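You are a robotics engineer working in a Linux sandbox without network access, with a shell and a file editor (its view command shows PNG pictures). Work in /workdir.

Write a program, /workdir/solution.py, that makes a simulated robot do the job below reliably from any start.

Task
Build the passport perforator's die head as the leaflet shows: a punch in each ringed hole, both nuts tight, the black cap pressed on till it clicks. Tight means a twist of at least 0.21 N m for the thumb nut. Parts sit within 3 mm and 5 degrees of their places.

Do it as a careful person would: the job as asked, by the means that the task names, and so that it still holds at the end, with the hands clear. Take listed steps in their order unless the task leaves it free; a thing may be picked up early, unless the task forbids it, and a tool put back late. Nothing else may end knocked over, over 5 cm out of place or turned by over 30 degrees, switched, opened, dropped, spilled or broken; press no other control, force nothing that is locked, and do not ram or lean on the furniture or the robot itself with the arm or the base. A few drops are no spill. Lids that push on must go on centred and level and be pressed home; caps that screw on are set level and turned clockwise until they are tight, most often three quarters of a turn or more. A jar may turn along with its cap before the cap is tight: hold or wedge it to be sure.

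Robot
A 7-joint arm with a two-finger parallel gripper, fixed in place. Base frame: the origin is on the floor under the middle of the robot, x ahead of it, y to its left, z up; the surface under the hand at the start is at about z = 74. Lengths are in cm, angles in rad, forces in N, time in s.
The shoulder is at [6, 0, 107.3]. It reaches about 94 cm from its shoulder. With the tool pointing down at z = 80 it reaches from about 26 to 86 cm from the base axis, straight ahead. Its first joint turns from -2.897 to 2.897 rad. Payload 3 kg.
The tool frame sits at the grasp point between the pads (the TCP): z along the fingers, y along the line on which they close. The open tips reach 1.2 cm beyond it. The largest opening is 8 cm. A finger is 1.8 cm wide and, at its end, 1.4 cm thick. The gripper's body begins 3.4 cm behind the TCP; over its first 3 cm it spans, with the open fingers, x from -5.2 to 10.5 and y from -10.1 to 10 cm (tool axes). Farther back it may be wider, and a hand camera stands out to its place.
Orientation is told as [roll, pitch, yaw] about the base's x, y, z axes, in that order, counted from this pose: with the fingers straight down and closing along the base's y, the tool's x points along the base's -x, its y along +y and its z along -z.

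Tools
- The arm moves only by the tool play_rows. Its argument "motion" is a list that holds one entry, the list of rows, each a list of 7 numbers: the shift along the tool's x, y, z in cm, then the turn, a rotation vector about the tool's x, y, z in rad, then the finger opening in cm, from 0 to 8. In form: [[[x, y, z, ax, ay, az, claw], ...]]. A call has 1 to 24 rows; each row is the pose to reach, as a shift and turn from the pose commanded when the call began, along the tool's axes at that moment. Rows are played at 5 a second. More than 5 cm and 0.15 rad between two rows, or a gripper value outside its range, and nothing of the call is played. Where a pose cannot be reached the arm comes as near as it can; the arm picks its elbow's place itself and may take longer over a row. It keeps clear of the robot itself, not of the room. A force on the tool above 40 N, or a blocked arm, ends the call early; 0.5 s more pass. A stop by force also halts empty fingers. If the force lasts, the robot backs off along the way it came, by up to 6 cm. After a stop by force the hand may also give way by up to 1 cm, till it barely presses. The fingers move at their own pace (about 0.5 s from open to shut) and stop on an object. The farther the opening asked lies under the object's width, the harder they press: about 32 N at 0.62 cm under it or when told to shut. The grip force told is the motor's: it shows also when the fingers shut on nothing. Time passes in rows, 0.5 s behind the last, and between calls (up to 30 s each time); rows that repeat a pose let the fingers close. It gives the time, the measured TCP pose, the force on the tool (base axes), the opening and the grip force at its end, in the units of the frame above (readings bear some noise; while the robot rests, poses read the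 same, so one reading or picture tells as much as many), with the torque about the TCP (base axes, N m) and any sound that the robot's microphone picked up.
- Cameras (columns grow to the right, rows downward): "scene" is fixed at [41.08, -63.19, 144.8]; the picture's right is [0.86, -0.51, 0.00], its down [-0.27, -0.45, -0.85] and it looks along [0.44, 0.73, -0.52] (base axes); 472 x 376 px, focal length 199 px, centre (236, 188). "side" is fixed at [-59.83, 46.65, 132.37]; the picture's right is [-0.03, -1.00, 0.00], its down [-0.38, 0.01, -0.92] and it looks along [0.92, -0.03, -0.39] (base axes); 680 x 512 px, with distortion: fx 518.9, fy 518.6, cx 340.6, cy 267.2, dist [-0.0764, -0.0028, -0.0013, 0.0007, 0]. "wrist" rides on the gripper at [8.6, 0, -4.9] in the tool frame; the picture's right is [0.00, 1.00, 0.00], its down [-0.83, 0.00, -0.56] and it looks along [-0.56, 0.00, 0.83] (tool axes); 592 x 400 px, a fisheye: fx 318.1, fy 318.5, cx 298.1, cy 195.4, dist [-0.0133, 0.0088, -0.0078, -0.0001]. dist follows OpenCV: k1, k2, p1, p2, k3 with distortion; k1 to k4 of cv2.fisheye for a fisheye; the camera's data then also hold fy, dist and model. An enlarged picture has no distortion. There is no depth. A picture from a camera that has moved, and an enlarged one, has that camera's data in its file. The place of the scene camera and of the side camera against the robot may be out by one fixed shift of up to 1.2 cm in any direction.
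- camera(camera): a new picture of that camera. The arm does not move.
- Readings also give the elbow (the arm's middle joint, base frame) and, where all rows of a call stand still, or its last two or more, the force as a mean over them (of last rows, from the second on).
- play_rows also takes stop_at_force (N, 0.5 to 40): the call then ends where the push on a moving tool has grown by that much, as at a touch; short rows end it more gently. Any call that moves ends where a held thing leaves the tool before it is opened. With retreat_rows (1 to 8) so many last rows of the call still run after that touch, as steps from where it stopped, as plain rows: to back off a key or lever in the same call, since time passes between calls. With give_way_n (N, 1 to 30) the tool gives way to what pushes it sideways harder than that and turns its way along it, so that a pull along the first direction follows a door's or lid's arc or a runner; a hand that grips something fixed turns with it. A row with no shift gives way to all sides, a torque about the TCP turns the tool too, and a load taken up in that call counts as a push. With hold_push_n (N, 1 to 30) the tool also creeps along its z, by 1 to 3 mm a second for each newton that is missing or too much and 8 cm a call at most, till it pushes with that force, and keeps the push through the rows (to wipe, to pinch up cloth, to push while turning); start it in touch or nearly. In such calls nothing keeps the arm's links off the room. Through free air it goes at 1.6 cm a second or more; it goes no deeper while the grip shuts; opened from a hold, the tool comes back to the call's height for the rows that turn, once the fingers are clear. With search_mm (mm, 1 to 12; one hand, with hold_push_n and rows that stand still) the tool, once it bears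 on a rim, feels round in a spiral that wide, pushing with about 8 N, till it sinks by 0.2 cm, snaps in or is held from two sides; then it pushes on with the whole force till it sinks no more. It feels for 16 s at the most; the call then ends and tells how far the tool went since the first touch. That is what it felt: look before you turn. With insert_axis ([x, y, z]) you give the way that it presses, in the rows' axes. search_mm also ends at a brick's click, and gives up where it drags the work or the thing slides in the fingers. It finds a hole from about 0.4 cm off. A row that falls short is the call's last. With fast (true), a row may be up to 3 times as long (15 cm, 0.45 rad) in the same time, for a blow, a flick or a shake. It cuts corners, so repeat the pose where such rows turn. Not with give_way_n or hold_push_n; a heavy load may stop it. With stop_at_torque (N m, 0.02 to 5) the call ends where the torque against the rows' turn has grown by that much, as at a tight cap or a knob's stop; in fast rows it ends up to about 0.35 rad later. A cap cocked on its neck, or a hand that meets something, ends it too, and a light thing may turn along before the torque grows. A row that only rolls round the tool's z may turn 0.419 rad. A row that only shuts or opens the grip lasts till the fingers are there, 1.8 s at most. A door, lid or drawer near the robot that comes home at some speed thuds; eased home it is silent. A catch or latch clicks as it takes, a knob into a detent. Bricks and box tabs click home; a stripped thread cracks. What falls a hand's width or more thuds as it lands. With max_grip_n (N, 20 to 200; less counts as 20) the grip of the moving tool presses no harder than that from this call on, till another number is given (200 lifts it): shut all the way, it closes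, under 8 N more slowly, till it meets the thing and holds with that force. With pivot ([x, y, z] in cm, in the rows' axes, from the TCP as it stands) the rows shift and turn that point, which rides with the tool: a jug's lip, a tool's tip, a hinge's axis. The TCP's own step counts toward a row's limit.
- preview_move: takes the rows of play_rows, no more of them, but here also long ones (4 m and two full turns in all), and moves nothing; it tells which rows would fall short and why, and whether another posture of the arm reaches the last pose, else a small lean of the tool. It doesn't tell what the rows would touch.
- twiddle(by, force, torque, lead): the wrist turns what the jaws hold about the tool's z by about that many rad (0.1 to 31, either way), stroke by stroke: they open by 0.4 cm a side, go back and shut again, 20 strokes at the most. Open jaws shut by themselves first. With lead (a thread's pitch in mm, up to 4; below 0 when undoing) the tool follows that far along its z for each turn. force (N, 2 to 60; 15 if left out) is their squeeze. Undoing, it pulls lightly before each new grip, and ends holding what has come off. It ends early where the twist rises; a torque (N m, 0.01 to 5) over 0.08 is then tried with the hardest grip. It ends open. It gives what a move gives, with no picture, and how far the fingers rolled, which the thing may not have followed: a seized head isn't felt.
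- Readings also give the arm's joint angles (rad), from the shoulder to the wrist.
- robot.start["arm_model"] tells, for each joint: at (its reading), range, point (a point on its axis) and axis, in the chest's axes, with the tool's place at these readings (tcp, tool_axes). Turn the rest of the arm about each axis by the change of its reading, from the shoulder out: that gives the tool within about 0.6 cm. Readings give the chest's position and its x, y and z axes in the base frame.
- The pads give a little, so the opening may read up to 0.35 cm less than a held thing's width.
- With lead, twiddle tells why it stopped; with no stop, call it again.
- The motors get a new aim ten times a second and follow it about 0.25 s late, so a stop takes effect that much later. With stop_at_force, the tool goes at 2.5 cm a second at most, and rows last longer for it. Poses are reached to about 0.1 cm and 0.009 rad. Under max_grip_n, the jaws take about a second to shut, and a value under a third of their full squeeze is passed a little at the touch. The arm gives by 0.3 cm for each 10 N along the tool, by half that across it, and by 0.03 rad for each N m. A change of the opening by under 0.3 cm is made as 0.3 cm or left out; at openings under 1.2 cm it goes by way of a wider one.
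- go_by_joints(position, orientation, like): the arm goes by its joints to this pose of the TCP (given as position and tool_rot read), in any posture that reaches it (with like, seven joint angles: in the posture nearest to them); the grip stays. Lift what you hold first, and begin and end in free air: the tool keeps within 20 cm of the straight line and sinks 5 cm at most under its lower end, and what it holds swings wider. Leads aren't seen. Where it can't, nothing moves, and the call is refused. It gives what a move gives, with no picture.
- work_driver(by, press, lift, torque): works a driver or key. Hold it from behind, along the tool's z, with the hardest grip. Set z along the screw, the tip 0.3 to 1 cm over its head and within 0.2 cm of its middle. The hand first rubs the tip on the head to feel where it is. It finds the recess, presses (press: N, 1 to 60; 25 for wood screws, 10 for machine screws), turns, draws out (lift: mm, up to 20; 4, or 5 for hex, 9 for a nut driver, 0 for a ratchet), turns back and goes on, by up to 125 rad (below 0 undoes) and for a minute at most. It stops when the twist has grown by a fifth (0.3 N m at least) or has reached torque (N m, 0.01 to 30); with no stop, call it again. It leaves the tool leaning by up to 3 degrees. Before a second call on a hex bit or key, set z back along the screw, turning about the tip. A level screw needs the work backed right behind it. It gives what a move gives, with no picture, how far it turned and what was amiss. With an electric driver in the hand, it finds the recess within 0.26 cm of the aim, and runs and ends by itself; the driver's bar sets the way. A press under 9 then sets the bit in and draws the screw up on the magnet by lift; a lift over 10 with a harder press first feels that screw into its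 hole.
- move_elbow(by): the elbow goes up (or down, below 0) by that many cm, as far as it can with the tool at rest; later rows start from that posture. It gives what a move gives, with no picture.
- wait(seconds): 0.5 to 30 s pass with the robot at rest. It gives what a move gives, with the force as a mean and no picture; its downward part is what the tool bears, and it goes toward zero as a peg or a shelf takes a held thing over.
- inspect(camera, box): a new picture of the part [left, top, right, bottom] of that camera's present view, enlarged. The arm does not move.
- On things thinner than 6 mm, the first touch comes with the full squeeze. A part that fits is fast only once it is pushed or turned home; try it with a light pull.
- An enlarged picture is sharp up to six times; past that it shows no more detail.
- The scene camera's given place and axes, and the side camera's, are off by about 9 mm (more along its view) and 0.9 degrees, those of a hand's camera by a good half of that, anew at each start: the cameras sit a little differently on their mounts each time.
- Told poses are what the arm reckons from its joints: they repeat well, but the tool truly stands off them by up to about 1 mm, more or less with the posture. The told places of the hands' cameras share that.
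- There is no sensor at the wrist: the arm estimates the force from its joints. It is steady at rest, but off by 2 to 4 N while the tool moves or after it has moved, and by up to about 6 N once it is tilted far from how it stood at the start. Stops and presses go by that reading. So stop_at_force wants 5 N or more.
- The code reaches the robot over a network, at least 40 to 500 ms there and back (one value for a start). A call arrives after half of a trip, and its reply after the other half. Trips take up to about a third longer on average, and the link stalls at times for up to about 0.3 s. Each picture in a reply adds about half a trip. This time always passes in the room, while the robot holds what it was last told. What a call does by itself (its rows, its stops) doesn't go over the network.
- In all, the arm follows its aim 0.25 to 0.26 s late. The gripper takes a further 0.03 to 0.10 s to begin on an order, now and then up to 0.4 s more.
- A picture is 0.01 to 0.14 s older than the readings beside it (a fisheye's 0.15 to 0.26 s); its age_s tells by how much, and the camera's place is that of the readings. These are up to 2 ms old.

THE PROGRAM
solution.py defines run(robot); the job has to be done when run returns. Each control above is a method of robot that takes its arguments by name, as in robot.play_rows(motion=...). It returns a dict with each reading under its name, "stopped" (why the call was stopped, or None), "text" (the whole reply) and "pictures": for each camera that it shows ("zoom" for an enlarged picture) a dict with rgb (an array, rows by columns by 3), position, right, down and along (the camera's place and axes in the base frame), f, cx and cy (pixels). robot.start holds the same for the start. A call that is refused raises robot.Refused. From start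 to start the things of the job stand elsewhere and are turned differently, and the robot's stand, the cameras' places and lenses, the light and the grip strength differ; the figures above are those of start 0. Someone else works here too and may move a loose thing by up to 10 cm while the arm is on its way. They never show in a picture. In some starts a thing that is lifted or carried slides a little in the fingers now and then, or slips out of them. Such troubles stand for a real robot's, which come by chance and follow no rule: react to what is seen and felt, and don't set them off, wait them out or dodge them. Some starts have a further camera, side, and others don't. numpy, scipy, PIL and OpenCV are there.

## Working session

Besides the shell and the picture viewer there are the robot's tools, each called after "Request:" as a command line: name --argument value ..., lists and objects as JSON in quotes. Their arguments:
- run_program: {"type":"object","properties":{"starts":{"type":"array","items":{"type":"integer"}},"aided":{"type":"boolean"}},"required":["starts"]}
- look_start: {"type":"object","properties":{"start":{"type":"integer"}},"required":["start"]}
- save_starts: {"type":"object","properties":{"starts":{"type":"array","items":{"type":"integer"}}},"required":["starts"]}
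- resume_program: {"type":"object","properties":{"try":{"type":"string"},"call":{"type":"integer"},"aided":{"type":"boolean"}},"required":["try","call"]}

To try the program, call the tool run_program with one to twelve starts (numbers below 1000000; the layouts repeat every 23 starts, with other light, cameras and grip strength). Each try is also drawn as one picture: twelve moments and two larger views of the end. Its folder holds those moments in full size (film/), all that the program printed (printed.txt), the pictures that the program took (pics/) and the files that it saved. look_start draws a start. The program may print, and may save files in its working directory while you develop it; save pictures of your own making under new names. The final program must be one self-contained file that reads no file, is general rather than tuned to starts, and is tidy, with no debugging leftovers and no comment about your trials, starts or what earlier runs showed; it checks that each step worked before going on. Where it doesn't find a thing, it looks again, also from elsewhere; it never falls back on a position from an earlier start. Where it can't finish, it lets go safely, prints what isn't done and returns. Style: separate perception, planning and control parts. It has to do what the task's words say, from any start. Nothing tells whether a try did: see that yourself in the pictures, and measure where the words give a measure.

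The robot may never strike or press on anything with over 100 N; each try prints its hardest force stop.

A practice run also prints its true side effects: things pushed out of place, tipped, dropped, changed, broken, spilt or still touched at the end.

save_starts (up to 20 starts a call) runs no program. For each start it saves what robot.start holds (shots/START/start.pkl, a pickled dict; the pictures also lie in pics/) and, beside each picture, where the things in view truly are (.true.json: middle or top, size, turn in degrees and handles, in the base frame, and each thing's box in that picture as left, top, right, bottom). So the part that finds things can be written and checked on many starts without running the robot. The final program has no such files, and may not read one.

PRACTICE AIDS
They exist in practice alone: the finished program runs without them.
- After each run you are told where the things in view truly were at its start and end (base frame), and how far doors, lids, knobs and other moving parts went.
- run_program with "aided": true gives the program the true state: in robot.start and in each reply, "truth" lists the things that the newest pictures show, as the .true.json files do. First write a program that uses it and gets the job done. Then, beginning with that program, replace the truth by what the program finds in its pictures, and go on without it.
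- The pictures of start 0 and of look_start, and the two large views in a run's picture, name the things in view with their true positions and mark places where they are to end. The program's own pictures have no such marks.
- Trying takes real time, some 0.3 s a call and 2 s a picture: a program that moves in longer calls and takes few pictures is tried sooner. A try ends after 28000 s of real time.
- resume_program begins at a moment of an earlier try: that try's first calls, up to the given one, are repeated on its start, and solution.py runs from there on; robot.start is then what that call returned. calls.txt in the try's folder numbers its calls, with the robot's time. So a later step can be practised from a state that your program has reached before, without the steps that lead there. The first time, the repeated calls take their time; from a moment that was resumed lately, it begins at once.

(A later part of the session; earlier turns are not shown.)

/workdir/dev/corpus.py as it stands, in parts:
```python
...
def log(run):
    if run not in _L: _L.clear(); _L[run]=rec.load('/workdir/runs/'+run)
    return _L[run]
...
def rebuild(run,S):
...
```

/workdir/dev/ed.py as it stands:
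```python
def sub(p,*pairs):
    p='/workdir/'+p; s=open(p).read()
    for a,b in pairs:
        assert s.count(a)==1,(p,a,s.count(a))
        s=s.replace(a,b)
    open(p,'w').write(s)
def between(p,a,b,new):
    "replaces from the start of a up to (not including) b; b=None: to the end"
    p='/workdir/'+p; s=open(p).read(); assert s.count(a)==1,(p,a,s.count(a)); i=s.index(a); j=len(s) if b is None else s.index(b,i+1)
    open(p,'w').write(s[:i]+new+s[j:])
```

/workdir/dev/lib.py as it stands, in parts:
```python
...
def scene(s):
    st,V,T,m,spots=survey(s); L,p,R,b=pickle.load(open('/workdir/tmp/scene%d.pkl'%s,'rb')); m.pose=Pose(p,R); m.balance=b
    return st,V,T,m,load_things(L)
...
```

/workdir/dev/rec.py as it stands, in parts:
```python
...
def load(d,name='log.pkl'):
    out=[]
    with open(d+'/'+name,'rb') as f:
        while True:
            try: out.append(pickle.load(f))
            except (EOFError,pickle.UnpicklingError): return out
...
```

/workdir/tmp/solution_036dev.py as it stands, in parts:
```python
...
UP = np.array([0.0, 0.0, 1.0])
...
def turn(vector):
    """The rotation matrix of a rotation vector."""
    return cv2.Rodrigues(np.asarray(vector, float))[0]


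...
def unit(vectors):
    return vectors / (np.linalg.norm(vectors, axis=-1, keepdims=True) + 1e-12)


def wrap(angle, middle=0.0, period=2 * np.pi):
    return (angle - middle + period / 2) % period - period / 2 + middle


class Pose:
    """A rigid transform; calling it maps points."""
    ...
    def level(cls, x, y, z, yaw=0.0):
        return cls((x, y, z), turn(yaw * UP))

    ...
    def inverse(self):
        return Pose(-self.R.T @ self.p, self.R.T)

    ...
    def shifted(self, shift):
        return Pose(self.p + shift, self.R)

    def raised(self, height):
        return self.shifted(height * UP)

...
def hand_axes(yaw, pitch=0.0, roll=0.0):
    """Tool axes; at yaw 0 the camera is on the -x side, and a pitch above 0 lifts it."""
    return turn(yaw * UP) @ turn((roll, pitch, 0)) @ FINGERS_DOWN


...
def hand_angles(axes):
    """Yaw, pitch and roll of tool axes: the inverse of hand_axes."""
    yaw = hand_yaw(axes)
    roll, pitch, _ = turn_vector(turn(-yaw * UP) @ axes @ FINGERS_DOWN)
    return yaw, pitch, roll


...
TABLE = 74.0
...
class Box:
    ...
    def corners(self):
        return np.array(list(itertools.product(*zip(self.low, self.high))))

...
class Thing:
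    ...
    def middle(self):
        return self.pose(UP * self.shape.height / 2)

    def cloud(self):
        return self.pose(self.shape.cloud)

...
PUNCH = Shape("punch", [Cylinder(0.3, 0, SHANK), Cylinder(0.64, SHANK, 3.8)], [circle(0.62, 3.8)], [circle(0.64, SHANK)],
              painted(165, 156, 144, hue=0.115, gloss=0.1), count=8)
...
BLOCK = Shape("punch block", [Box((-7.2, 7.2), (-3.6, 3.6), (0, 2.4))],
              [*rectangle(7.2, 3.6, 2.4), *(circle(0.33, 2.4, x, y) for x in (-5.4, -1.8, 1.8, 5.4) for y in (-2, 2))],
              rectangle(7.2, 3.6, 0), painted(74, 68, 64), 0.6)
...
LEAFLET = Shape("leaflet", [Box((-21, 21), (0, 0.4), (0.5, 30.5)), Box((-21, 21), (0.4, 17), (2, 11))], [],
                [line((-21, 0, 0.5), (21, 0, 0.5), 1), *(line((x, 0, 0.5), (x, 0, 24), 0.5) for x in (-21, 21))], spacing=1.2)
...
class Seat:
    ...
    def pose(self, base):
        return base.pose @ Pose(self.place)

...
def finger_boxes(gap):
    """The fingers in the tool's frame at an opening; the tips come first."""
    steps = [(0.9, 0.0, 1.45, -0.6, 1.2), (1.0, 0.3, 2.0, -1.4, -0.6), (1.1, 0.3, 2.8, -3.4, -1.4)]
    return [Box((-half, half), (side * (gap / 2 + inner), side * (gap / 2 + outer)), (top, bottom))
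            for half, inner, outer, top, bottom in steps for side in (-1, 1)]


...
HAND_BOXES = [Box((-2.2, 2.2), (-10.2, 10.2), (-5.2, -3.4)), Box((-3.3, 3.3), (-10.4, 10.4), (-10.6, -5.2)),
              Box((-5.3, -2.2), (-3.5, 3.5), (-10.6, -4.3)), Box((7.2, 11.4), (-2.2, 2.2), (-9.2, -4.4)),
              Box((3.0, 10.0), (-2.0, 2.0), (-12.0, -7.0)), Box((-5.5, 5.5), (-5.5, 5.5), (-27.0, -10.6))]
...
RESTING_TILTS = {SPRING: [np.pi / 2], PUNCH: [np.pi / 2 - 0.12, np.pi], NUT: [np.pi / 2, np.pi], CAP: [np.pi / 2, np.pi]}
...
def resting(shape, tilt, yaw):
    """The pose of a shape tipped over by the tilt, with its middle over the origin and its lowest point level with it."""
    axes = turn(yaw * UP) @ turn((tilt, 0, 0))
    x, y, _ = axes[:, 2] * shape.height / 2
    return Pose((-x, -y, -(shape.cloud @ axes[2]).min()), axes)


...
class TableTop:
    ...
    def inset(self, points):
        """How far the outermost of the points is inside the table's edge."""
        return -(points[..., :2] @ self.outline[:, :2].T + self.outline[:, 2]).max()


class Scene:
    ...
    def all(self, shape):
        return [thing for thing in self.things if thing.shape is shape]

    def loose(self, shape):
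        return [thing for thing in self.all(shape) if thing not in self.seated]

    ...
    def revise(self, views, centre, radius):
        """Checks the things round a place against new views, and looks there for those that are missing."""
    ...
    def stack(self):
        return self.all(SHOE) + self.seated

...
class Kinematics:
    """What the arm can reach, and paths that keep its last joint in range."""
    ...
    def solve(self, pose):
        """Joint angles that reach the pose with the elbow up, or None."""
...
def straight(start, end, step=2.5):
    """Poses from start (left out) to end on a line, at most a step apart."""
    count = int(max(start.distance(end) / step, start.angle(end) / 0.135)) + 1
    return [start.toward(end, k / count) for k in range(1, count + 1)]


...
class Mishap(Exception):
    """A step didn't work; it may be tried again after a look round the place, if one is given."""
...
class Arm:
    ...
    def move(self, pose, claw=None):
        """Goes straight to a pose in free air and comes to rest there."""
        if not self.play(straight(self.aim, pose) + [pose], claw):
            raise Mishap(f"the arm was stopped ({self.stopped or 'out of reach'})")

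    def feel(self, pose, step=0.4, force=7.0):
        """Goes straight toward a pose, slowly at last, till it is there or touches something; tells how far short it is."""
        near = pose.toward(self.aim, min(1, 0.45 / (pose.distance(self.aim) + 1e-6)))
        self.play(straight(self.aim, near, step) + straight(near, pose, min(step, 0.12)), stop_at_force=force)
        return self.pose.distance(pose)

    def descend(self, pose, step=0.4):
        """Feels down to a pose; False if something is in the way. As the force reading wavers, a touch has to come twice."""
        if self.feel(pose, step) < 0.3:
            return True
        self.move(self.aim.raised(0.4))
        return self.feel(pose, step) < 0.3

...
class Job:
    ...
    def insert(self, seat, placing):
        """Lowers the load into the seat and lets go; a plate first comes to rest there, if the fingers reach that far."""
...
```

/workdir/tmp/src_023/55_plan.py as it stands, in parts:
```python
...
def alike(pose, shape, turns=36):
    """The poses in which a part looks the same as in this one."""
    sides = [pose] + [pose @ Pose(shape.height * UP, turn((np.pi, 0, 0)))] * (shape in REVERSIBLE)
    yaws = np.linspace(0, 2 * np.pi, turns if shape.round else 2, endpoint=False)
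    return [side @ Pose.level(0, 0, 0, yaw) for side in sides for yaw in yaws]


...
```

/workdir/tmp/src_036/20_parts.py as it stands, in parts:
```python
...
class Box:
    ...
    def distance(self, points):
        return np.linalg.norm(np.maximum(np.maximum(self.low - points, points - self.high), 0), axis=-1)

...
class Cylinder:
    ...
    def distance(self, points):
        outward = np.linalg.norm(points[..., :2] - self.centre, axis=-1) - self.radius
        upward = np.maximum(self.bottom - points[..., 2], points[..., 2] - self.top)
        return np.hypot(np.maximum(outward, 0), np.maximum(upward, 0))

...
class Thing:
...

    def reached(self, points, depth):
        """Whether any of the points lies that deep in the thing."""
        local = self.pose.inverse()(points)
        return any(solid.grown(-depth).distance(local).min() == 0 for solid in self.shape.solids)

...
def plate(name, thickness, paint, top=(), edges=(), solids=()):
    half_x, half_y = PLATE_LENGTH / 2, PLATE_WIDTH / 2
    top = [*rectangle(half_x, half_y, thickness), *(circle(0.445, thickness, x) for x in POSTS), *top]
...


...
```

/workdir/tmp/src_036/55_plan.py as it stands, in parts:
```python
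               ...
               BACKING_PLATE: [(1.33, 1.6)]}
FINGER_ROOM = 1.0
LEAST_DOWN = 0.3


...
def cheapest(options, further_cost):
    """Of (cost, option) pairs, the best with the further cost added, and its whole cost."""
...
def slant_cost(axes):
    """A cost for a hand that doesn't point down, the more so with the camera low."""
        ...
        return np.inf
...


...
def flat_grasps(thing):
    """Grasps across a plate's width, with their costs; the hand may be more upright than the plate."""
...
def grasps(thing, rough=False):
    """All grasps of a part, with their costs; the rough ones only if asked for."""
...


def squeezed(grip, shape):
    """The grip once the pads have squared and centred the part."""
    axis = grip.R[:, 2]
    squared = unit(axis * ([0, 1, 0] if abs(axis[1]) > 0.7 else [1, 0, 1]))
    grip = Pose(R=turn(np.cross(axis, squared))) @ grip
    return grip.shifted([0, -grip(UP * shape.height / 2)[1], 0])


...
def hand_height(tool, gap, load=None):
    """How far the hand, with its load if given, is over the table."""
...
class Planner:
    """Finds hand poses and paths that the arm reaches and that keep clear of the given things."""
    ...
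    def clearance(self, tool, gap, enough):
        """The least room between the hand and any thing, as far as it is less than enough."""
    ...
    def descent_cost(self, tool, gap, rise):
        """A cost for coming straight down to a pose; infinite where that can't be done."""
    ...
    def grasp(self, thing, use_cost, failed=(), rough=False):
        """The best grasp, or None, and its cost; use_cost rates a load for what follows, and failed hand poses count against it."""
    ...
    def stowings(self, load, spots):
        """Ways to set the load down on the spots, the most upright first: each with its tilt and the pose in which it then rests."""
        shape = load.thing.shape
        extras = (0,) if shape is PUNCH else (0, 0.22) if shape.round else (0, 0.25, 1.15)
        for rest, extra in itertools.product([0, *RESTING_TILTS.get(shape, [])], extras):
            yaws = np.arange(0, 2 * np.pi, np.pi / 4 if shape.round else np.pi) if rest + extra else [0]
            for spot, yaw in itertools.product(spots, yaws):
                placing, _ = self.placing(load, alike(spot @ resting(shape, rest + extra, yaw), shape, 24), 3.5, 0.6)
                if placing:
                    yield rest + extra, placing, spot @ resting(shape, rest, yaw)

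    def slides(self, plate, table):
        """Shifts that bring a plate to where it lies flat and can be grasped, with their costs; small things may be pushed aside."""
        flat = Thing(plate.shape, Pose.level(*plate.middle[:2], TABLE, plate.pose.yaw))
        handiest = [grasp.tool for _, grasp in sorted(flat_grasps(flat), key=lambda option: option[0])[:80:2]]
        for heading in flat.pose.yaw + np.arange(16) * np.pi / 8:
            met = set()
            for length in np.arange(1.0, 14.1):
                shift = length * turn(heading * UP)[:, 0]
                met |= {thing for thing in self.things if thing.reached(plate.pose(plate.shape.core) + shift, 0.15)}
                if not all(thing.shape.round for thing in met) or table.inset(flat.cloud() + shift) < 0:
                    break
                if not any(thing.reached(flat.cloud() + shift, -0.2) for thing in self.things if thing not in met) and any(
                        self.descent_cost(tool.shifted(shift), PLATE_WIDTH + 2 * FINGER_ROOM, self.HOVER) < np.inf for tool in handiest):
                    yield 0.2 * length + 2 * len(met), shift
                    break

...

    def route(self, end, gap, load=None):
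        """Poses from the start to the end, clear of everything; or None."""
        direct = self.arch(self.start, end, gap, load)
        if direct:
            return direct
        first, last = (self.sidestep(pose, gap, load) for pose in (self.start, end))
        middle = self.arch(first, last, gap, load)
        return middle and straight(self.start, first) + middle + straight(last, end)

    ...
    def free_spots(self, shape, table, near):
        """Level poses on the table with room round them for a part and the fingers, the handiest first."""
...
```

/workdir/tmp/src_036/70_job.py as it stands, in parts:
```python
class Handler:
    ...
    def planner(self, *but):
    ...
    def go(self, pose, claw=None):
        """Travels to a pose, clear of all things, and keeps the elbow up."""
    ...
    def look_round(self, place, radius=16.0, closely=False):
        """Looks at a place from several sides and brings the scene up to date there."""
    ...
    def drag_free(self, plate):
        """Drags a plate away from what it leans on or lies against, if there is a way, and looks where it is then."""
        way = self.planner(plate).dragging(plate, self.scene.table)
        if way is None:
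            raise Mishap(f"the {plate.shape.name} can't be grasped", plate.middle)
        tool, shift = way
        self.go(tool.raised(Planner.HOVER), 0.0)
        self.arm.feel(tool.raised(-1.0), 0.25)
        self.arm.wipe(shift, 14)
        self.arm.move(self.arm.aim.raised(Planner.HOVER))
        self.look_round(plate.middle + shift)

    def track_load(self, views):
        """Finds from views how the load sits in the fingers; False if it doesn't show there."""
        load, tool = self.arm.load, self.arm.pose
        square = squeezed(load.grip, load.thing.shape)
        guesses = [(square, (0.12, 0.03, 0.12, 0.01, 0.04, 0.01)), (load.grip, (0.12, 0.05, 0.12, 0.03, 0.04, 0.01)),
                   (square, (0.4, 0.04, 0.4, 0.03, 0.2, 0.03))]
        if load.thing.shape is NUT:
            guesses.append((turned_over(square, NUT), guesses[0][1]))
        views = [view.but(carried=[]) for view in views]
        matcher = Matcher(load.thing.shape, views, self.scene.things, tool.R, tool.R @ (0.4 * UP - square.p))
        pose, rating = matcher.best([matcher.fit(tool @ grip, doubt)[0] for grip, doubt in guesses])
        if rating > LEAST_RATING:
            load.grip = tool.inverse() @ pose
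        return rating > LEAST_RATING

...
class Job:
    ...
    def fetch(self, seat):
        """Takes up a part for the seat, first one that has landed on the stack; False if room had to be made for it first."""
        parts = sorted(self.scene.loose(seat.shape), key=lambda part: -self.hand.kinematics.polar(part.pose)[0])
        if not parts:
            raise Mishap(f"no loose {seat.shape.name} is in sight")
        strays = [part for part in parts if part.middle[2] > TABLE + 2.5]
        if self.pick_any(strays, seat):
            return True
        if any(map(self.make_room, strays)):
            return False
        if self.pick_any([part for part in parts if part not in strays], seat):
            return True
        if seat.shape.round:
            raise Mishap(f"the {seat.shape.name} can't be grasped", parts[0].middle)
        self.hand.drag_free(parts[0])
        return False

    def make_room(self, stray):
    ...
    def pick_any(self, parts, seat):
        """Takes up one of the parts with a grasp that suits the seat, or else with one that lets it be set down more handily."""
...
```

```bash
cd /workdir && export OMP_NUM_THREADS=1 OPENBLAS_NUM_THREADS=1 && cat > tmp/v1.py <<'E'
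"best clearance of a rough grasp / a touch at a fallen punch, by random search"
import sys; sys.path.insert(0,'/workdir/dev')
from corpus import *
from scipy.optimize import differential_evolution
for a in sys.argv[1:]:
    run,n=a.split(':'); S=next(s for s in rec.load('/workdir/runs/'+run,'states.pkl') if s['n']>=int(n) and s['kind']=='revise'); sc,V,T,m=rebuild(run,S); sc.revise(V,S['centre'],S['radius']); k=Kinematics(log(run)[0][2]); aim=Pose(*S['aim'])
    th=min([t for t in sc.loose(PUNCH) if t.pose.tilt>1],key=lambda t:np.linalg.norm(t.middle-sc.stack()[0].pose.p)); Lf=sc.all(LEAFLET)[0]; F=Pose.level(*Lf.pose.p,Lf.pose.yaw)
    print(a,'in leaflet frame',F.inverse()(th.middle),F.R.T@th.pose.R[:,2],'shoe',F.inverse()(sc.stack()[0].pose.p),'%.2f'%wrap(sc.stack()[0].pose.yaw-F.yaw,0,np.pi),'block',[(F.inverse()(b.middle),wrap(b.pose.yaw-F.yaw,0,np.pi)) for b in sc.all(BLOCK)])
    others=[t for t in sc.others(th,Lf) if np.linalg.norm(t.middle-th.middle)<30]; pts=np.vstack([t.cloud() for t in others]); pts=pts[np.linalg.norm(pts-th.middle,axis=1)<18][::2]
    def sd(boxes,P):
        return min((np.linalg.norm(np.maximum(q:=np.maximum(b.low-P,P-b.high),0),axis=1)+np.minimum(q.max(1),0)).min() for b in boxes)
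    def clear(tool,gap):
        boxes=HAND_BOXES+finger_boxes(gap); c=np.vstack([b.corners() for b in boxes]); L=Lf.pose.inverse()(tool(c))
        lc=np.where(abs(L[:,0])<21,-L[:,1],np.maximum(-L[:,1],abs(L[:,0])-21)).min()
        return lc,sd(boxes,tool.inverse()(pts)),tool(np.vstack([b.corners() for b in HAND_BOXES]))[:,2].min()-TABLE
    for mode in('grasp','touch'):
      for y0 in np.arange(4)*np.pi/2:
        def mk(v):
            yaw,pitch,roll,dx,dy,gap=v; R=hand_axes(F.yaw+yaw,pitch,roll)
            if mode=='grasp':
                ext=th.cloud()@R[:,1]; gap=np.ptp(ext)+.6; c=th.middle+R[:,1]*((ext.max()+ext.min())/2-th.middle@R[:,1]); t=Pose(c+dx*.7*R[:,0]-.7*R[:,2],R)
            else: t=Pose(th.pose(UP*3.3)+dx*R[:,0]+R[:,1]*(np.sign(dy)*(gap/2+.7)+dy)-1.2*R[:,2],R)
            tips=t(np.vstack([b.corners() for b in finger_boxes(gap)[:2]])); return t.raised(TABLE+(.1 if mode=='grasp' else .5)-tips[:,2].min()),gap
        r=differential_evolution(lambda v:-min(clear(*mk(v))),[(y0-.8,y0+.8),(-.8,.8),(-.05,.05) if mode=='grasp' else (-.6,.6),(-1.2,1.2),(-1,1),(0,8)],maxiter=25,popsize=8,seed=1,polish=False)
        t,g=mk(r.x); print(' ',mode,np.round(r.x,2),np.round(clear(t,g),2),'reach',k.solve(t) is not None,flush=True)
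E
python tmp/v1.py 036_start58:282 035_start12:332 035_start36:251
```

```text
036_start58:282 in leaflet frame [16.66  -1.864  0.528] [-0.967 -0.225  0.12 ] shoe [ 6.578 -8.789 -0.037] -0.21 block [(array([25.793, -7.893,  1.2  ]), np.float64(0.07326173922384793))]
  grasp [-0.43  0.71  0.05 -1.2   0.1   0.99] [-0.33 -0.32  1.4 ] reach True
  grasp [1.54 0.03 0.05 1.2  0.03 2.86] [0.41 0.41 4.33] reach True
  grasp [ 2.75 -0.54  0.04  1.18 -0.95  3.41] [-0.44 -0.42 -0.44] reach True
  grasp [ 5.02  0.39 -0.04 -0.75 -0.82  3.77] [-0.74 -0.86  3.52] reach True
  touch [ 0.78  0.33  0.32 -1.01 -0.97  7.11] [1.14 0.6  2.6 ] reach True
  touch [ 1.73 -0.2   0.23 -0.18 -0.96  7.28] [2.16 2.18 3.44] reach True
  touch [ 3.82 -0.35 -0.36  0.97  0.79  7.87] [1.96 0.61 2.44] reach True
  touch [ 4.26 -0.43 -0.3  -0.22  0.94  7.  ] [0.85 0.6  1.87] reach True
035_start12:332 in leaflet frame [10.357 -0.712  0.528] [0.984 0.132 0.12 ] shoe [ 6.554 -8.995  0.008] -0.21 block [(array([25.808, -8.204,  1.2  ]), np.float64(0.06488757740778972))]
  grasp [-0.8   0.5   0.05 -1.11 -0.49  0.78] [-1.83 -1.81  2.8 ] reach True
  grasp [ 1.55  0.04  0.05  1.19 -0.01  4.12] [-0.63 -0.64  4.32] reach True
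  grasp [ 3.93  0.6  -0.01 -1.19 -0.79  1.97] [-1.87 -1.87  2.16] reach True
  grasp [ 5.31  0.37  0.05 -0.63  0.83  2.9 ] [-1.27 -1.27  3.61] reach True
  touch [ 0.73  0.08  0.31 -0.11 -0.38  5.04] [0.27 0.2  2.86] reach True
  touch [ 1.47 -0.07  0.29  0.56 -0.97  8.  ] [1.37 1.37 3.43] reach True
  touch [ 3.94 -0.05 -0.34  0.16  0.27  4.39] [0.44 0.24 2.58] reach True
  touch [ 4.02 -0.07 -0.3   0.    0.92  4.01] [0.44 0.24 2.8 ] reach True
035_start36:251 in leaflet frame [-4.704 -3.635  0.528] [-0.817  0.564  0.12 ] shoe [-3.471 -9.58  -0.076] 0.10 block [(array([25.015, -9.651,  1.2  ]), np.float64(0.02328432214686771))]
  grasp [ 0.66 -0.24  0.04  1.15  0.    7.24] [-0.94 -0.98  3.09] reach True
  grasp [ 1.63  0.2  -0.05  0.69 -0.44  5.42] [0.49 0.49 4.02] reach True
  grasp [ 3.73  0.32 -0.05 -1.19  0.4   7.6 ] [-1.01 -1.07  3.74] reach True
  grasp [ 4.16  0.37  0.05 -1.2  -0.4   3.65] [ 1.03 -1.11  3.6 ] reach True
  touch [ 0.66 -0.09 -0.25  1.13 -0.74  7.97] [ 0.07 -0.29  3.62] reach True
  touch [ 1.56  0.07 -0.59  1.1   0.78  7.58] [1.43 1.47 1.46] reach True
  touch [ 2.37  0.18 -0.1  -0.68  0.85  7.91] [ 0.7  -0.08  4.31] reach True
  touch [ 4.47  0.51  0.5  -0.93 -0.62  6.97] [0.04 0.16 0.93] reach True
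```

```bash
cd /workdir && export OMP_NUM_THREADS=1 OPENBLAS_NUM_THREADS=1 && cat dev/lib.py | head -60; cat tmp/p1.py; python - <<'E'
import sys; sys.path.insert(0,'dev')
from ed import *
sub('src/55_plan.py',
("""        shape = load.thing.shape
        extras = (0,) if shape is PUNCH else (0, 0.22) if shape.round else (0, 0.25, 1.15)
        for rest, extra in itertools.product([0, *RESTING_TILTS.get(shape, [])], extras):
            yaws = np.arange(0, 2 * np.pi, np.pi / 4 if shape.round else np.pi) if rest + extra else [0]
            for spot, yaw in itertools.product(spots, yaws):
                placing, _ = self.placing(load, alike(spot @ resting(shape, rest + extra, yaw), shape, 24), 3.5, 0.6)
                if placing:
                    yield rest + extra, placing, spot @ resting(shape, rest, yaw)
""","""        shape = load.thing.shape
        for tilt, rest in release_tilts(shape):
            yaws = np.arange(0, 2 * np.pi, np.pi / 4 if shape.round else np.pi) if tilt else [0]
            for spot, yaw in itertools.product(spots, yaws):
                placing, _ = self.placing(load, alike(spot @ resting(shape, tilt, yaw), shape, 24), 3.5, 0.6)
                if placing:
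                    yield tilt, placing, spot @ resting(shape, rest, yaw)
"""),
('''def squeezed(grip, shape):''','''def release_tilts(shape):
    """The tilts at which a part may be let go on the table, each with the tilt at which it then comes to rest."""
    if shape is PUNCH:
        lying = RESTING_TILTS[PUNCH][0]
        return [(0, 0), (lying, lying), (lying + 0.8, lying)]
    extras = (0, 0.22) if shape.round else (0, 0.25, 1.15)
    return [(rest + extra, rest) for rest in [0, *RESTING_TILTS.get(shape, [])] for extra in extras]


def squeezed(grip, shape):'''))
E
```

```text
"dev: the program's modules plus helpers"
import sys,glob,time,pickle; sys.path.insert(0,'/workdir/dev')
from data import *
for _f in sorted(glob.glob('/workdir/src/[1-9]*.py')): exec(compile(open(_f).read(),_f,'exec'))
np.set_printoptions(precision=3,suppress=True,linewidth=200)
def toolpose(r): return Pose(r['position'],Rotation.from_euler('xyz',r['tool_rot']).as_matrix()@FINGERS_DOWN)
def survey(s,cal=True):
    st,S,T=shots(rundir(s)); m=Mount(toolpose(st),st['pictures']['wrist']); V=[View(p,toolpose(r),r['finger_gap'],m) for p,r in S]; spots=None
    if cal:
        f='/workdir/tmp/cal%d.pkl'%s
        try: p,R,spots=pickle.load(open(f,'rb')); m.pose=Pose(p,R)
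        except FileNotFoundError: spots=calibrate(m,V[:24]); pickle.dump((m.pose.p,m.pose.R,spots),open(f,'wb'))
    return st,V,T,m,spots
NAME={'die shoe':SHOE,'die plate':DIE_PLATE,'punch holder':HOLDER,'backing plate':BACKING_PLATE,'die punch':PUNCH,'urethane spring':SPRING,'thumb nut':NUT,'strike cap':CAP,'punch block':BLOCK,'die plate rest':REST}
def err(t,T):
    mid=t.pose(UP*(4.5 if t.shape is SHOE else t.shape.height/2)); c=[mid-x['centre'] for x in T if NAME.get(x['name']) is t.shape]
    return min(c,key=np.linalg.norm) if c else None
def dump_things(L): return [(t.shape.name,t.pose.p,t.pose.R) for t in L]
def load_things(L):
    S={s.name:s for s in list(NAME.values())+[LEAFLET]}; return [Thing(S[n],Pose(p,R)) for n,p,R in L]
def scene(s):
    st,V,T,m,spots=survey(s); L,p,R,b=pickle.load(open('/workdir/tmp/scene%d.pkl'%s,'rb')); m.pose=Pose(p,R); m.balance=b
    return st,V,T,m,load_things(L)
def draw(view,things,scale=2,box=None,col=(255,0,255)):
    im=cv2.resize(view.rgb,None,fx=scale,fy=scale,interpolation=cv2.INTER_CUBIC)
    for t in things:
        S=Sighting(view,t.shape,t.pose,[o for o in things if o is not t])
        for u in (S.pixels+.5)*scale-.5: cv2.circle(im,(int(u[0]*16),int(u[1]*16)),12,col,-1,cv2.LINE_AA,4)
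    if box is not None:
        c,h=box; u=((view.pixels(np.array(c,float))+.5)*scale).astype(int); h=int(h*scale); im=cv2.copyMakeBorder(im,h,h,h,h,cv2.BORDER_CONSTANT)[max(0,u[1]):u[1]+2*h,max(0,u[0]):u[0]+2*h]
    return Image.fromarray(im)
def best_view(V,c):
    c=np.array(c,float); return min((v for v in V if v.lens.covers(v.pixels(c),60) and v.shows(c[None])[0]),key=lambda v:np.linalg.norm(v.camera.p-c))
"nominal plan of all steps on the saved scenes"
import sys; sys.path.insert(0,'/workdir/dev')
from lib import *
class Tab:
    def __init__(s,K): s.h=ConvexHull(np.vstack([t.cloud()[:,:2] for t in K])).equations
    def inset(s,p): return -(p[:,:2]@s.h[:,:2].T+s.h[:,2]).max()
only=[a for a in sys.argv[1:] if not a.isdigit()]
for s in [int(a) for a in sys.argv[1:] if a.isdigit()]:
    st,V,T,m,K=scene(s); k=Kinematics(st); fixed=[]; here=k.from_polar(60,k.bearing(K[0].pose.p),104,-3,.4); out=[]; t0=time.time()
    for seat in SEATS:
        base=next(t for t in K if t.shape is seat.base); parts=sorted([t for t in K if t.shape is seat.shape and t not in fixed],key=lambda p:-k.polar(p.pose)[0])
        if seat.shape is CAP:
            for t in fixed:
                if t.shape is NUT: t.pose=t.pose.raised(-.75)
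        th=parts[0]
        if not only or seat.shape.name[:3] in only:
            t1=time.time()
            for th in parts:
                P=Planner(k,[t for t in K if t is not th],here)
                g,c=P.grasp(th,lambda L:P.placing(L,alike(seat.pose(base),seat.shape,12),seat.entry,seat.drop)[1])
                if g: break
            if g is None: out.append('%s:NOGRASP'%seat.shape.name)
            else:
                raw=g.tool.inverse()@th.pose; L=Load(th,raw,g.width); r1=P.route(g.tool.raised(6),g.width+1); P.start=g.tool.raised(6)
                pl,c2=P.placing(L,alike(seat.pose(base),seat.shape),seat.entry,seat.drop); here=(pl.goal@L.grip.inverse()).raised(seat.entry+1.6); r2=P.route(here,g.width,L)
                if only or c>4 or not r1 or not r2 or raw.angle(L.grip)>.05 or th.pose.tilt>.05 or time.time()-t1>8: out.append('%s c%.1f tilt%.2f sq%.2f p%.2f d%.2f %.0fs%s%s'%(seat.shape.name,c,th.pose.tilt,raw.angle(squeezed(raw,th.shape)),hand_angles(here.R)[1],pl.drop,time.time()-t1,'' if r1 else ' NOROUTE1','' if r2 else ' NOROUTE2'))
        th.pose=seat.pose(base); fixed.append(th)
    print(s,'%.0fs'%(time.time()-t0),*out,sep=' | ',flush=True)
```

```bash
cd /workdir && export OMP_NUM_THREADS=1 OPENBLAS_NUM_THREADS=1 && python - <<'E'
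import sys; sys.path.insert(0,'dev')
from ed import *
between('src/55_plan.py','    def slides(self, plate, table):','    def route(self','''    def slides(self, part, table, headings, handy):
        """Shifts after which a part can be taken with one of the handy grasps, with their costs; small things may be pushed aside."""
        flat = part if part.shape.round else laid_flat(part)
        for heading in headings:
            met = set()
            for length in np.arange(1.0, 14.1):
                shift = length * turn(heading * UP)[:, 0]
                met |= {thing for thing in self.things if thing.reached(part.pose(part.shape.core) + shift, 0.15)}
                if not all(thing.shape.round for thing in met) or table.inset(flat.cloud() + shift) < 0:
                    break
                if not any(thing.reached(flat.cloud() + shift, -0.2) for thing in self.things if thing not in met) and any(
                        self.descent_cost(grasp.tool.shifted(shift), grasp.width + 2 * FINGER_ROOM, self.HOVER) < np.inf for grasp in handy):
                    yield 0.2 * length + 2 * len(met), shift
                    break

    def dragging(self, plate, table):
        """The best way to drag a plate free with the shut fingers on it, or None: their pose and the shift."""
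        cloud = plate.cloud()
        top = cloud[np.linalg.norm((cloud - plate.middle)[:, :2], axis=1) < 1.3][:, 2].max()
        touches = [Pose((*plate.middle[:2], top), hand_axes(plate.pose.yaw + yaw, pitch)) @ Pose(-1.3 * UP)
                   for yaw in np.arange(8) * np.pi / 4 for pitch in (0, -0.25, 0.25, -0.5, 0.5)]
        handy = [grasp for _, grasp in sorted(flat_grasps(laid_flat(plate)), key=lambda option: option[0])[:80:2]]
        slides = self.slides(plate, table, plate.pose.yaw + np.arange(16) * np.pi / 8, handy)
        options = [(cost + slant_cost(tool.R), (tool, shift)) for cost, shift in slides for tool in touches]

        def further_cost(option):
            tool, shift = option
            sunken = shift + (TABLE + plate.shape.height - top) * UP
            return sum(self.descent_cost(tool.shifted(way), 0, self.HOVER) for way in (0, shift / 2, sunken)) / 3

        return cheapest(options, further_cost)[0]

    def pushing(self, part, table):
        """The best way to push a small part free with one finger of the open hand, or None: the hand's pose and its shift."""
        wall = min((thing for thing in self.things if not thing.shape.round), key=lambda thing: thing.distance(part.middle))
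        handy = [grasp for _, grasp in grasps(part, rough=True) if hand_height(grasp.tool, grasp.width + 2 * FINGER_ROOM) > 0.05]
        slides = self.slides(part, table, wall.pose.yaw + np.arange(16) * np.pi / 8, handy[::len(handy) // 80 + 1])
        options = [(cost + more, (tool, shift + 1.5 * unit(shift))) for cost, shift in slides for more, tool in pushes(part, unit(shift))]

        def further_cost(option):
            tool, shift = option
            cost = self.descent_cost(tool, WIDE_OPEN, self.HOVER)
            if cost == np.inf or any(self.clearance(pose, WIDE_OPEN, 0.1) < 0.06 for pose in straight(tool, tool.shifted(shift), 1.5)):
                return np.inf
            return (cost + self.descent_cost(tool.shifted(shift), WIDE_OPEN, self.HOVER)) / 2

        return cheapest(options, further_cost)[0]

''')
sub('src/55_plan.py',
("FINGER_ROOM = 1.0\n","FINGER_ROOM = 1.0\nWIDE_OPEN = 8.0\n"),
('''def release_tilts(shape):''','''def laid_flat(plate):
    return Thing(plate.shape, Pose.level(*plate.middle[:2], TABLE, plate.pose.yaw))


def pushes(part, way):
    """Poses of the open hand, rolled so that one finger reaches down behind a part that is to go this way, with their costs."""
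    cloud, heading = part.cloud(), np.arctan2(way[1], way[0])
    behind = cloud.mean(0) + way * (((cloud - cloud.mean(0)) @ way).min() - 1.5)
    for yaw, pitch, roll in itertools.product(np.arange(16) * np.pi / 8, np.arange(-0.3, 0.31, 0.1), (-0.45, -0.3, 0.3, 0.45)):
        axes = hand_axes(heading + yaw, pitch, roll)
        tool = Pose(behind, axes) @ Pose((0, np.sign(roll) * (WIDE_OPEN / 2 + 0.7), -1.2))
        tool = tool.raised(0.15 - hand_height(tool, WIDE_OPEN))
        for aside in (0, -0.4, 0.4, -0.8, 0.8):
            yield slant_cost(axes) + abs(aside) + abs(np.sin(2 * yaw)), tool.shifted(aside * np.cross(UP, way))


def release_tilts(shape):'''))
sub('src/20_parts.py',('''    def reached(self, points, depth):''','''    def distance(self, point):
        return min(solid.distance(self.pose.inverse()(point)) for solid in self.shape.solids)

    def reached(self, points, depth):'''))
sub('src/70_job.py',
('''    def track_load(self, views):''','''    def push_free(self, part):
        """Pushes a small part out from where it can't be grasped, and looks where it is then; False if there is no way."""
        way = self.planner(part).pushing(part, self.scene.table)
        if way is None:
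            return False
        tool, shift = way
        self.go(tool.raised(Planner.HOVER), WIDE_OPEN)
        if self.arm.descend(tool):
            self.arm.feel(tool.shifted(shift), 0.3, 10)
        self.arm.move(self.arm.aim.raised(Planner.HOVER))
        self.look_round(part.middle + shift / 2)
        return True

    def track_load(self, views):'''),
('''        """Drags a plate away from what it leans on or lies against, if there is a way, and looks where it is then."""
        way = self.planner(plate).dragging(plate, self.scene.table)
        if way is None:
            raise Mishap(f"the {plate.shape.name} can't be grasped", plate.middle)
''','''        """Drags a plate away from what it leans on or lies against, and looks where it is then; False if there is no way."""
        way = self.planner(plate).dragging(plate, self.scene.table)
        if way is None:
            return False
'''),
('''        self.look_round(plate.middle + shift)
''','''        self.look_round(plate.middle + shift)
        return True
'''),
('''        if seat.shape.round:
            raise Mishap(f"the {seat.shape.name} can't be grasped", parts[0].middle)
        self.hand.drag_free(parts[0])
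        return False
''','''        if any(map(self.hand.push_free, lying)) if seat.shape.round else self.hand.drag_free(parts[0]):
            return False
        raise Mishap(f"the {seat.shape.name} can't be grasped", parts[0].middle)
'''),
('''        if self.pick_any([part for part in parts if part not in strays], seat):
''','''        lying = [part for part in parts if part not in strays]
        if self.pick_any(lying, seat):
'''))
E
cat > tmp/v2.py <<'E'
"grasp or push for the fallen punch of a state, or (with a seed) for random places in the corridor"
import sys; sys.path.insert(0,'/workdir/dev')
from corpus import *
for a in sys.argv[2:]:
    run,n=a.split(':'); S=next(s for s in rec.load('/workdir/runs/'+run,'states.pkl') if s['n']>=int(n) and s['kind']=='revise'); sc,V,T,m=rebuild(run,S); sc.revise(V,S['centre'],S['radius']); k=Kinematics(log(run)[0][2]); aim=Pose(*S['aim'])
    th=min([t for t in sc.loose(PUNCH) if t.pose.tilt>1],key=lambda t:np.linalg.norm(t.middle-sc.stack()[0].pose.p)); Lf=sc.all(LEAFLET)[0]; F=Pose.level(*Lf.pose.p,Lf.pose.yaw); rng=np.random.default_rng(1); sx=F.inverse()(sc.stack()[0].pose.p)[0]
    for i in range(int(sys.argv[1])+1):
        while i:
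            th.pose=F@Pose((np.clip(sx+rng.uniform(-12,12),-21,21),-rng.uniform(.6,5),0))@resting(PUNCH,1.45,rng.uniform(0,7))
            if not any(t.reached(th.cloud(),0) for t in sc.others(th)) and F.inverse()(th.cloud())[:,1].max()<0: break
        t0=time.time(); P=Planner(k,sc.others(th),aim); spots=list(itertools.islice(P.free_spots(th.shape,sc.table,th.middle),0,40,8))
        g,c=P.grasp(th,lambda L:next((3*r for r,*_ in P.stowings(L,spots[:1])),np.inf),(),True); t1=time.time()
        o=g and 'grasp w%.1f rough%d'%(g.width,g.rough)
        if not g: w=P.pushing(th,sc.table); o=w and 'push from %s %s shift %s'%(F.inverse()(w[0]((0,np.sign(w[0].R[2,1])*-4.7,1.2))).round(1),np.round(hand_angles(F.R.T@w[0].R),2),(F.R.T@w[1]).round(1))
        print(a,'shoe x %.1f'%sx,F.inverse()(th.middle).round(1),(F.R.T@th.pose.R[:,2]).round(1),'->',o,'%.0f+%.0fs'%(t1-t0,time.time()-t1),flush=True)
E
(python tmp/v2.py 12 036_start58:282 > tmp/o1 2>&1 &) ; python tmp/v2.py 8 035_start12:332 035_start36:251; cat tmp/o1
```

```text
035_start12:332 shoe x 6.6 [10.4 -0.7  0.5] [1.  0.1 0.1] -> None 1+2s
035_start12:332 shoe x 6.6 [14.4 -2.4  0.5] [-0.6  0.8  0.1] -> None 1+2s
035_start12:332 shoe x 6.6 [-4.8 -3.9  0.5] [-0.6  0.8  0.1] -> push from [-3.3 -2.3  0.5] [ 1.75  0.   -0.45] shift [-3.8 -2.4  0. ] 1+4s
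035_start12:332 shoe x 6.6 [-0.6 -1.8  0.5] [-0.9 -0.5  0.1] -> None 1+3s
035_start12:332 shoe x 6.6 [13.2 -3.3  0.5] [ 0.1 -1.   0.1] -> None 1+2s
035_start12:332 shoe x 6.6 [-4.5 -2.9  0.5] [-0.1  1.   0.1] -> None 1+4s
035_start12:332 shoe x 6.6 [-3.9 -3.4  0.5] [-0.3 -0.9  0.1] -> None 1+5s
035_start12:332 shoe x 6.6 [ 6.8 -2.8  0.5] [-0.8 -0.5  0.1] -> None 1+1s
035_start12:332 shoe x 6.6 [15.2 -4.5  0.5] [-0.2  1.   0.1] -> None 1+1s
035_start36:251 shoe x -3.5 [-4.7 -3.6  0.5] [-0.8  0.6  0.1] -> None 1+3s
035_start36:251 shoe x -3.5 [ 4.4 -2.4  0.5] [-0.6  0.8  0.1] -> None 1+3s
035_start36:251 shoe x -3.5 [-14.8  -3.9   0.5] [-0.6  0.8  0.1] -> grasp w1.6 rough1 1+0s
035_start36:251 shoe x -3.5 [-7.6 -4.1  0.5] [0.8 0.5 0.1] -> None 1+4s
035_start36:251 shoe x -3.5 [-10.6  -1.8   0.5] [-0.9 -0.5  0.1] -> None 1+4s
035_start36:251 shoe x -3.5 [-8.7 -2.7  0.5] [ 0.5 -0.8  0.1] -> None 1+4s
035_start36:251 shoe x -3.5 [ 7.6 -3.8  0.5] [-0.6  0.8  0.1] -> push from [ 4.5 -3.2  0.4] [1.67 0.   0.3 ] shift [7.5 0.8 0. ] 1+4s
035_start36:251 shoe x -3.5 [-14.5  -2.9   0.5] [-0.1  1.   0.1] -> grasp w1.5 rough1 1+0s
035_start36:251 shoe x -3.5 [-14.   -3.4   0.5] [-0.3 -0.9  0.1] -> grasp w1.5 rough1 1+0s
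036_start58:282 shoe x 6.6 [16.7 -1.9  0.5] [-1.  -0.2  0.1] -> None 1+3s
036_start58:282 shoe x 6.6 [14.4 -2.4  0.5] [-0.6  0.8  0.1] -> None 1+3s
036_start58:282 shoe x 6.6 [-4.8 -3.9  0.5] [-0.6  0.8  0.1] -> push from [-3.3 -2.3  0.5] [ 1.76  0.   -0.45] shift [-3.8 -2.5  0. ] 1+4s
036_start58:282 shoe x 6.6 [-0.5 -1.8  0.5] [-0.9 -0.5  0.1] -> None 1+3s
036_start58:282 shoe x 6.6 [13.2 -3.3  0.5] [ 0.1 -1.   0.1] -> None 1+2s
036_start58:282 shoe x 6.6 [-4.5 -2.9  0.5] [-0.1  1.   0.1] -> None 1+4s
036_start58:282 shoe x 6.6 [-3.9 -3.4  0.5] [-0.3 -0.9  0.1] -> None 1+6s
036_start58:282 shoe x 6.6 [ 6.8 -2.8  0.5] [-0.8 -0.5  0.1] -> None 1+1s
036_start58:282 shoe x 6.6 [15.2 -4.5  0.5] [-0.2  1.   0.1] -> None 1+1s
036_start58:282 shoe x 6.6 [11.9 -4.3  0.5] [0.9 0.4 0.1] -> None 1+3s
036_start58:282 shoe x 6.6 [16.1 -2.5  0.5] [-0.8  0.5  0.1] -> None 1+3s
036_start58:282 shoe x 6.6 [-4.8 -3.6  0.5] [ 0.1 -1.   0.1] -> push from [-2.7 -3.7  0.6] [ 1.76  0.1  -0.45] shift [-4.4 -0.8  0. ] 1+2s
036_start58:282 shoe x 6.6 [14.4 -4.5  0.5] [-1.   0.1  0.1] -> None 1+3s
```

```bash
cd /workdir && export OMP_NUM_THREADS=1 OPENBLAS_NUM_THREADS=1 && diff -rq src tmp/src_036; cat > tmp/v3.py <<'E'
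"why no push"
import sys; sys.path.insert(0,'/workdir/dev')
from corpus import *
from collections import Counter
for a in sys.argv[1:]:
    run,n=a.split(':'); S=next(s for s in rec.load('/workdir/runs/'+run,'states.pkl') if s['n']>=int(n) and s['kind']=='revise'); sc,V,T,m=rebuild(run,S); sc.revise(V,S['centre'],S['radius']); k=Kinematics(log(run)[0][2]); aim=Pose(*S['aim'])
    th=min([t for t in sc.loose(PUNCH) if t.pose.tilt>1],key=lambda t:np.linalg.norm(t.middle-sc.stack()[0].pose.p)); Lf=sc.all(LEAFLET)[0]; F=Pose.level(*Lf.pose.p,Lf.pose.yaw)
    print(a,F.inverse()(th.middle)); print('  ',[(t.shape.name[:9],*F.inverse()(t.middle).round(0).tolist()) for t in sc.things if t.shape is not PUNCH and np.linalg.norm(t.middle-th.middle)<30])
    P=Planner(k,sc.others(th),aim); PL=Planner(k,[Lf],aim); PS=Planner(k,sc.others(th,Lf),aim)
    handy=[g for _,g in grasps(th,rough=True) if hand_height(g.tool,g.width+2)>.05]
    sl=list(P.slides(th,sc.table,F.yaw+np.arange(16)*np.pi/8,handy[::len(handy)//80+1])); print('  slides',[tuple((F.R.T@s)[:2].round(1).tolist()) for c,s in sl])
    for c,s in sl:
        C=Counter()
        for _,t in pushes(th,unit(s)):
            x,y=PL.clearance(t,8,1)>.06,PS.clearance(t,8,1)>.06
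            if x and y:
                path=straight(t,t.shifted(s),1.5); C['path',all(PL.clearance(p,8,1)>.06 for p in path),all(PS.clearance(p,8,1)>.06 for p in path),P.descent_cost(t,8,6)<99]+=1
            else: C[bool(x),bool(y)]+=1
        print('  ',(F.R.T@s)[:2].round(1),dict(C))
E
python tmp/v3.py 036_start58:282 035_start12:332 035_start36:251
```

```text
Files src/20_parts.py and tmp/src_036/20_parts.py differ
Files src/55_plan.py and tmp/src_036/55_plan.py differ
Files src/70_job.py and tmp/src_036/70_job.py differ
036_start58:282 [16.66  -1.864  0.528]
   [('die shoe', 7.0, -9.0, 4.0), ('punch blo', 26.0, -8.0, 1.0), ('cap', 34.0, -18.0, 1.0), ('leaflet', 0.0, 8.0, 13.0), ('thumb nut', 35.0, -24.0, 1.0), ('thumb nut', 30.0, 0.0, 1.0), ('die plate', 7.0, -9.0, 2.0), ('spring', 13.0, -10.0, 4.0), ('spring', -0.0, -7.0, 4.0), ('punch hol', 7.0, -9.0, 5.0)]
  slides [(3.0, 0.0)]
   [3. 0.] {(False, False): 1795, (False, True): 330, (True, False): 115}
035_start12:332 [10.357 -0.712  0.528]
   [('die shoe', 7.0, -9.0, 4.0), ('punch blo', 26.0, -8.0, 1.0), ('cap', 33.0, -19.0, 1.0), ('leaflet', 0.0, 8.0, 13.0), ('thumb nut', 30.0, -0.0, 1.0), ('die plate', 7.0, -9.0, 2.0), ('spring', 13.0, -10.0, 4.0), ('spring', -0.0, -8.0, 4.0), ('punch hol', 7.0, -9.0, 5.0)]
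  slides [(12.0, -0.0)]
   [12. -0.] {(False, False): 1869, (False, True): 337, (True, False): 34}
035_start36:251 [-4.704 -3.635  0.528]
   [('die shoe', -3.0, -10.0, 4.0), ('cap', 17.0, -18.0, 1.0), ('leaflet', 0.0, 8.0, 13.0), ('plate res', -31.0, -15.0, 1.0), ('die plate', -3.0, -10.0, 2.0), ('spring', 3.0, -9.0, 4.0), ('spring', -10.0, -10.0, 4.0), ('punch hol', -3.0, -10.0, 5.0)]
  slides [(-11.0, 0.0)]
   [-11.   0.] {(False, False): 1825, (True, False): 247, (False, True): 164, ('path', True, False, np.True_): 4}
```

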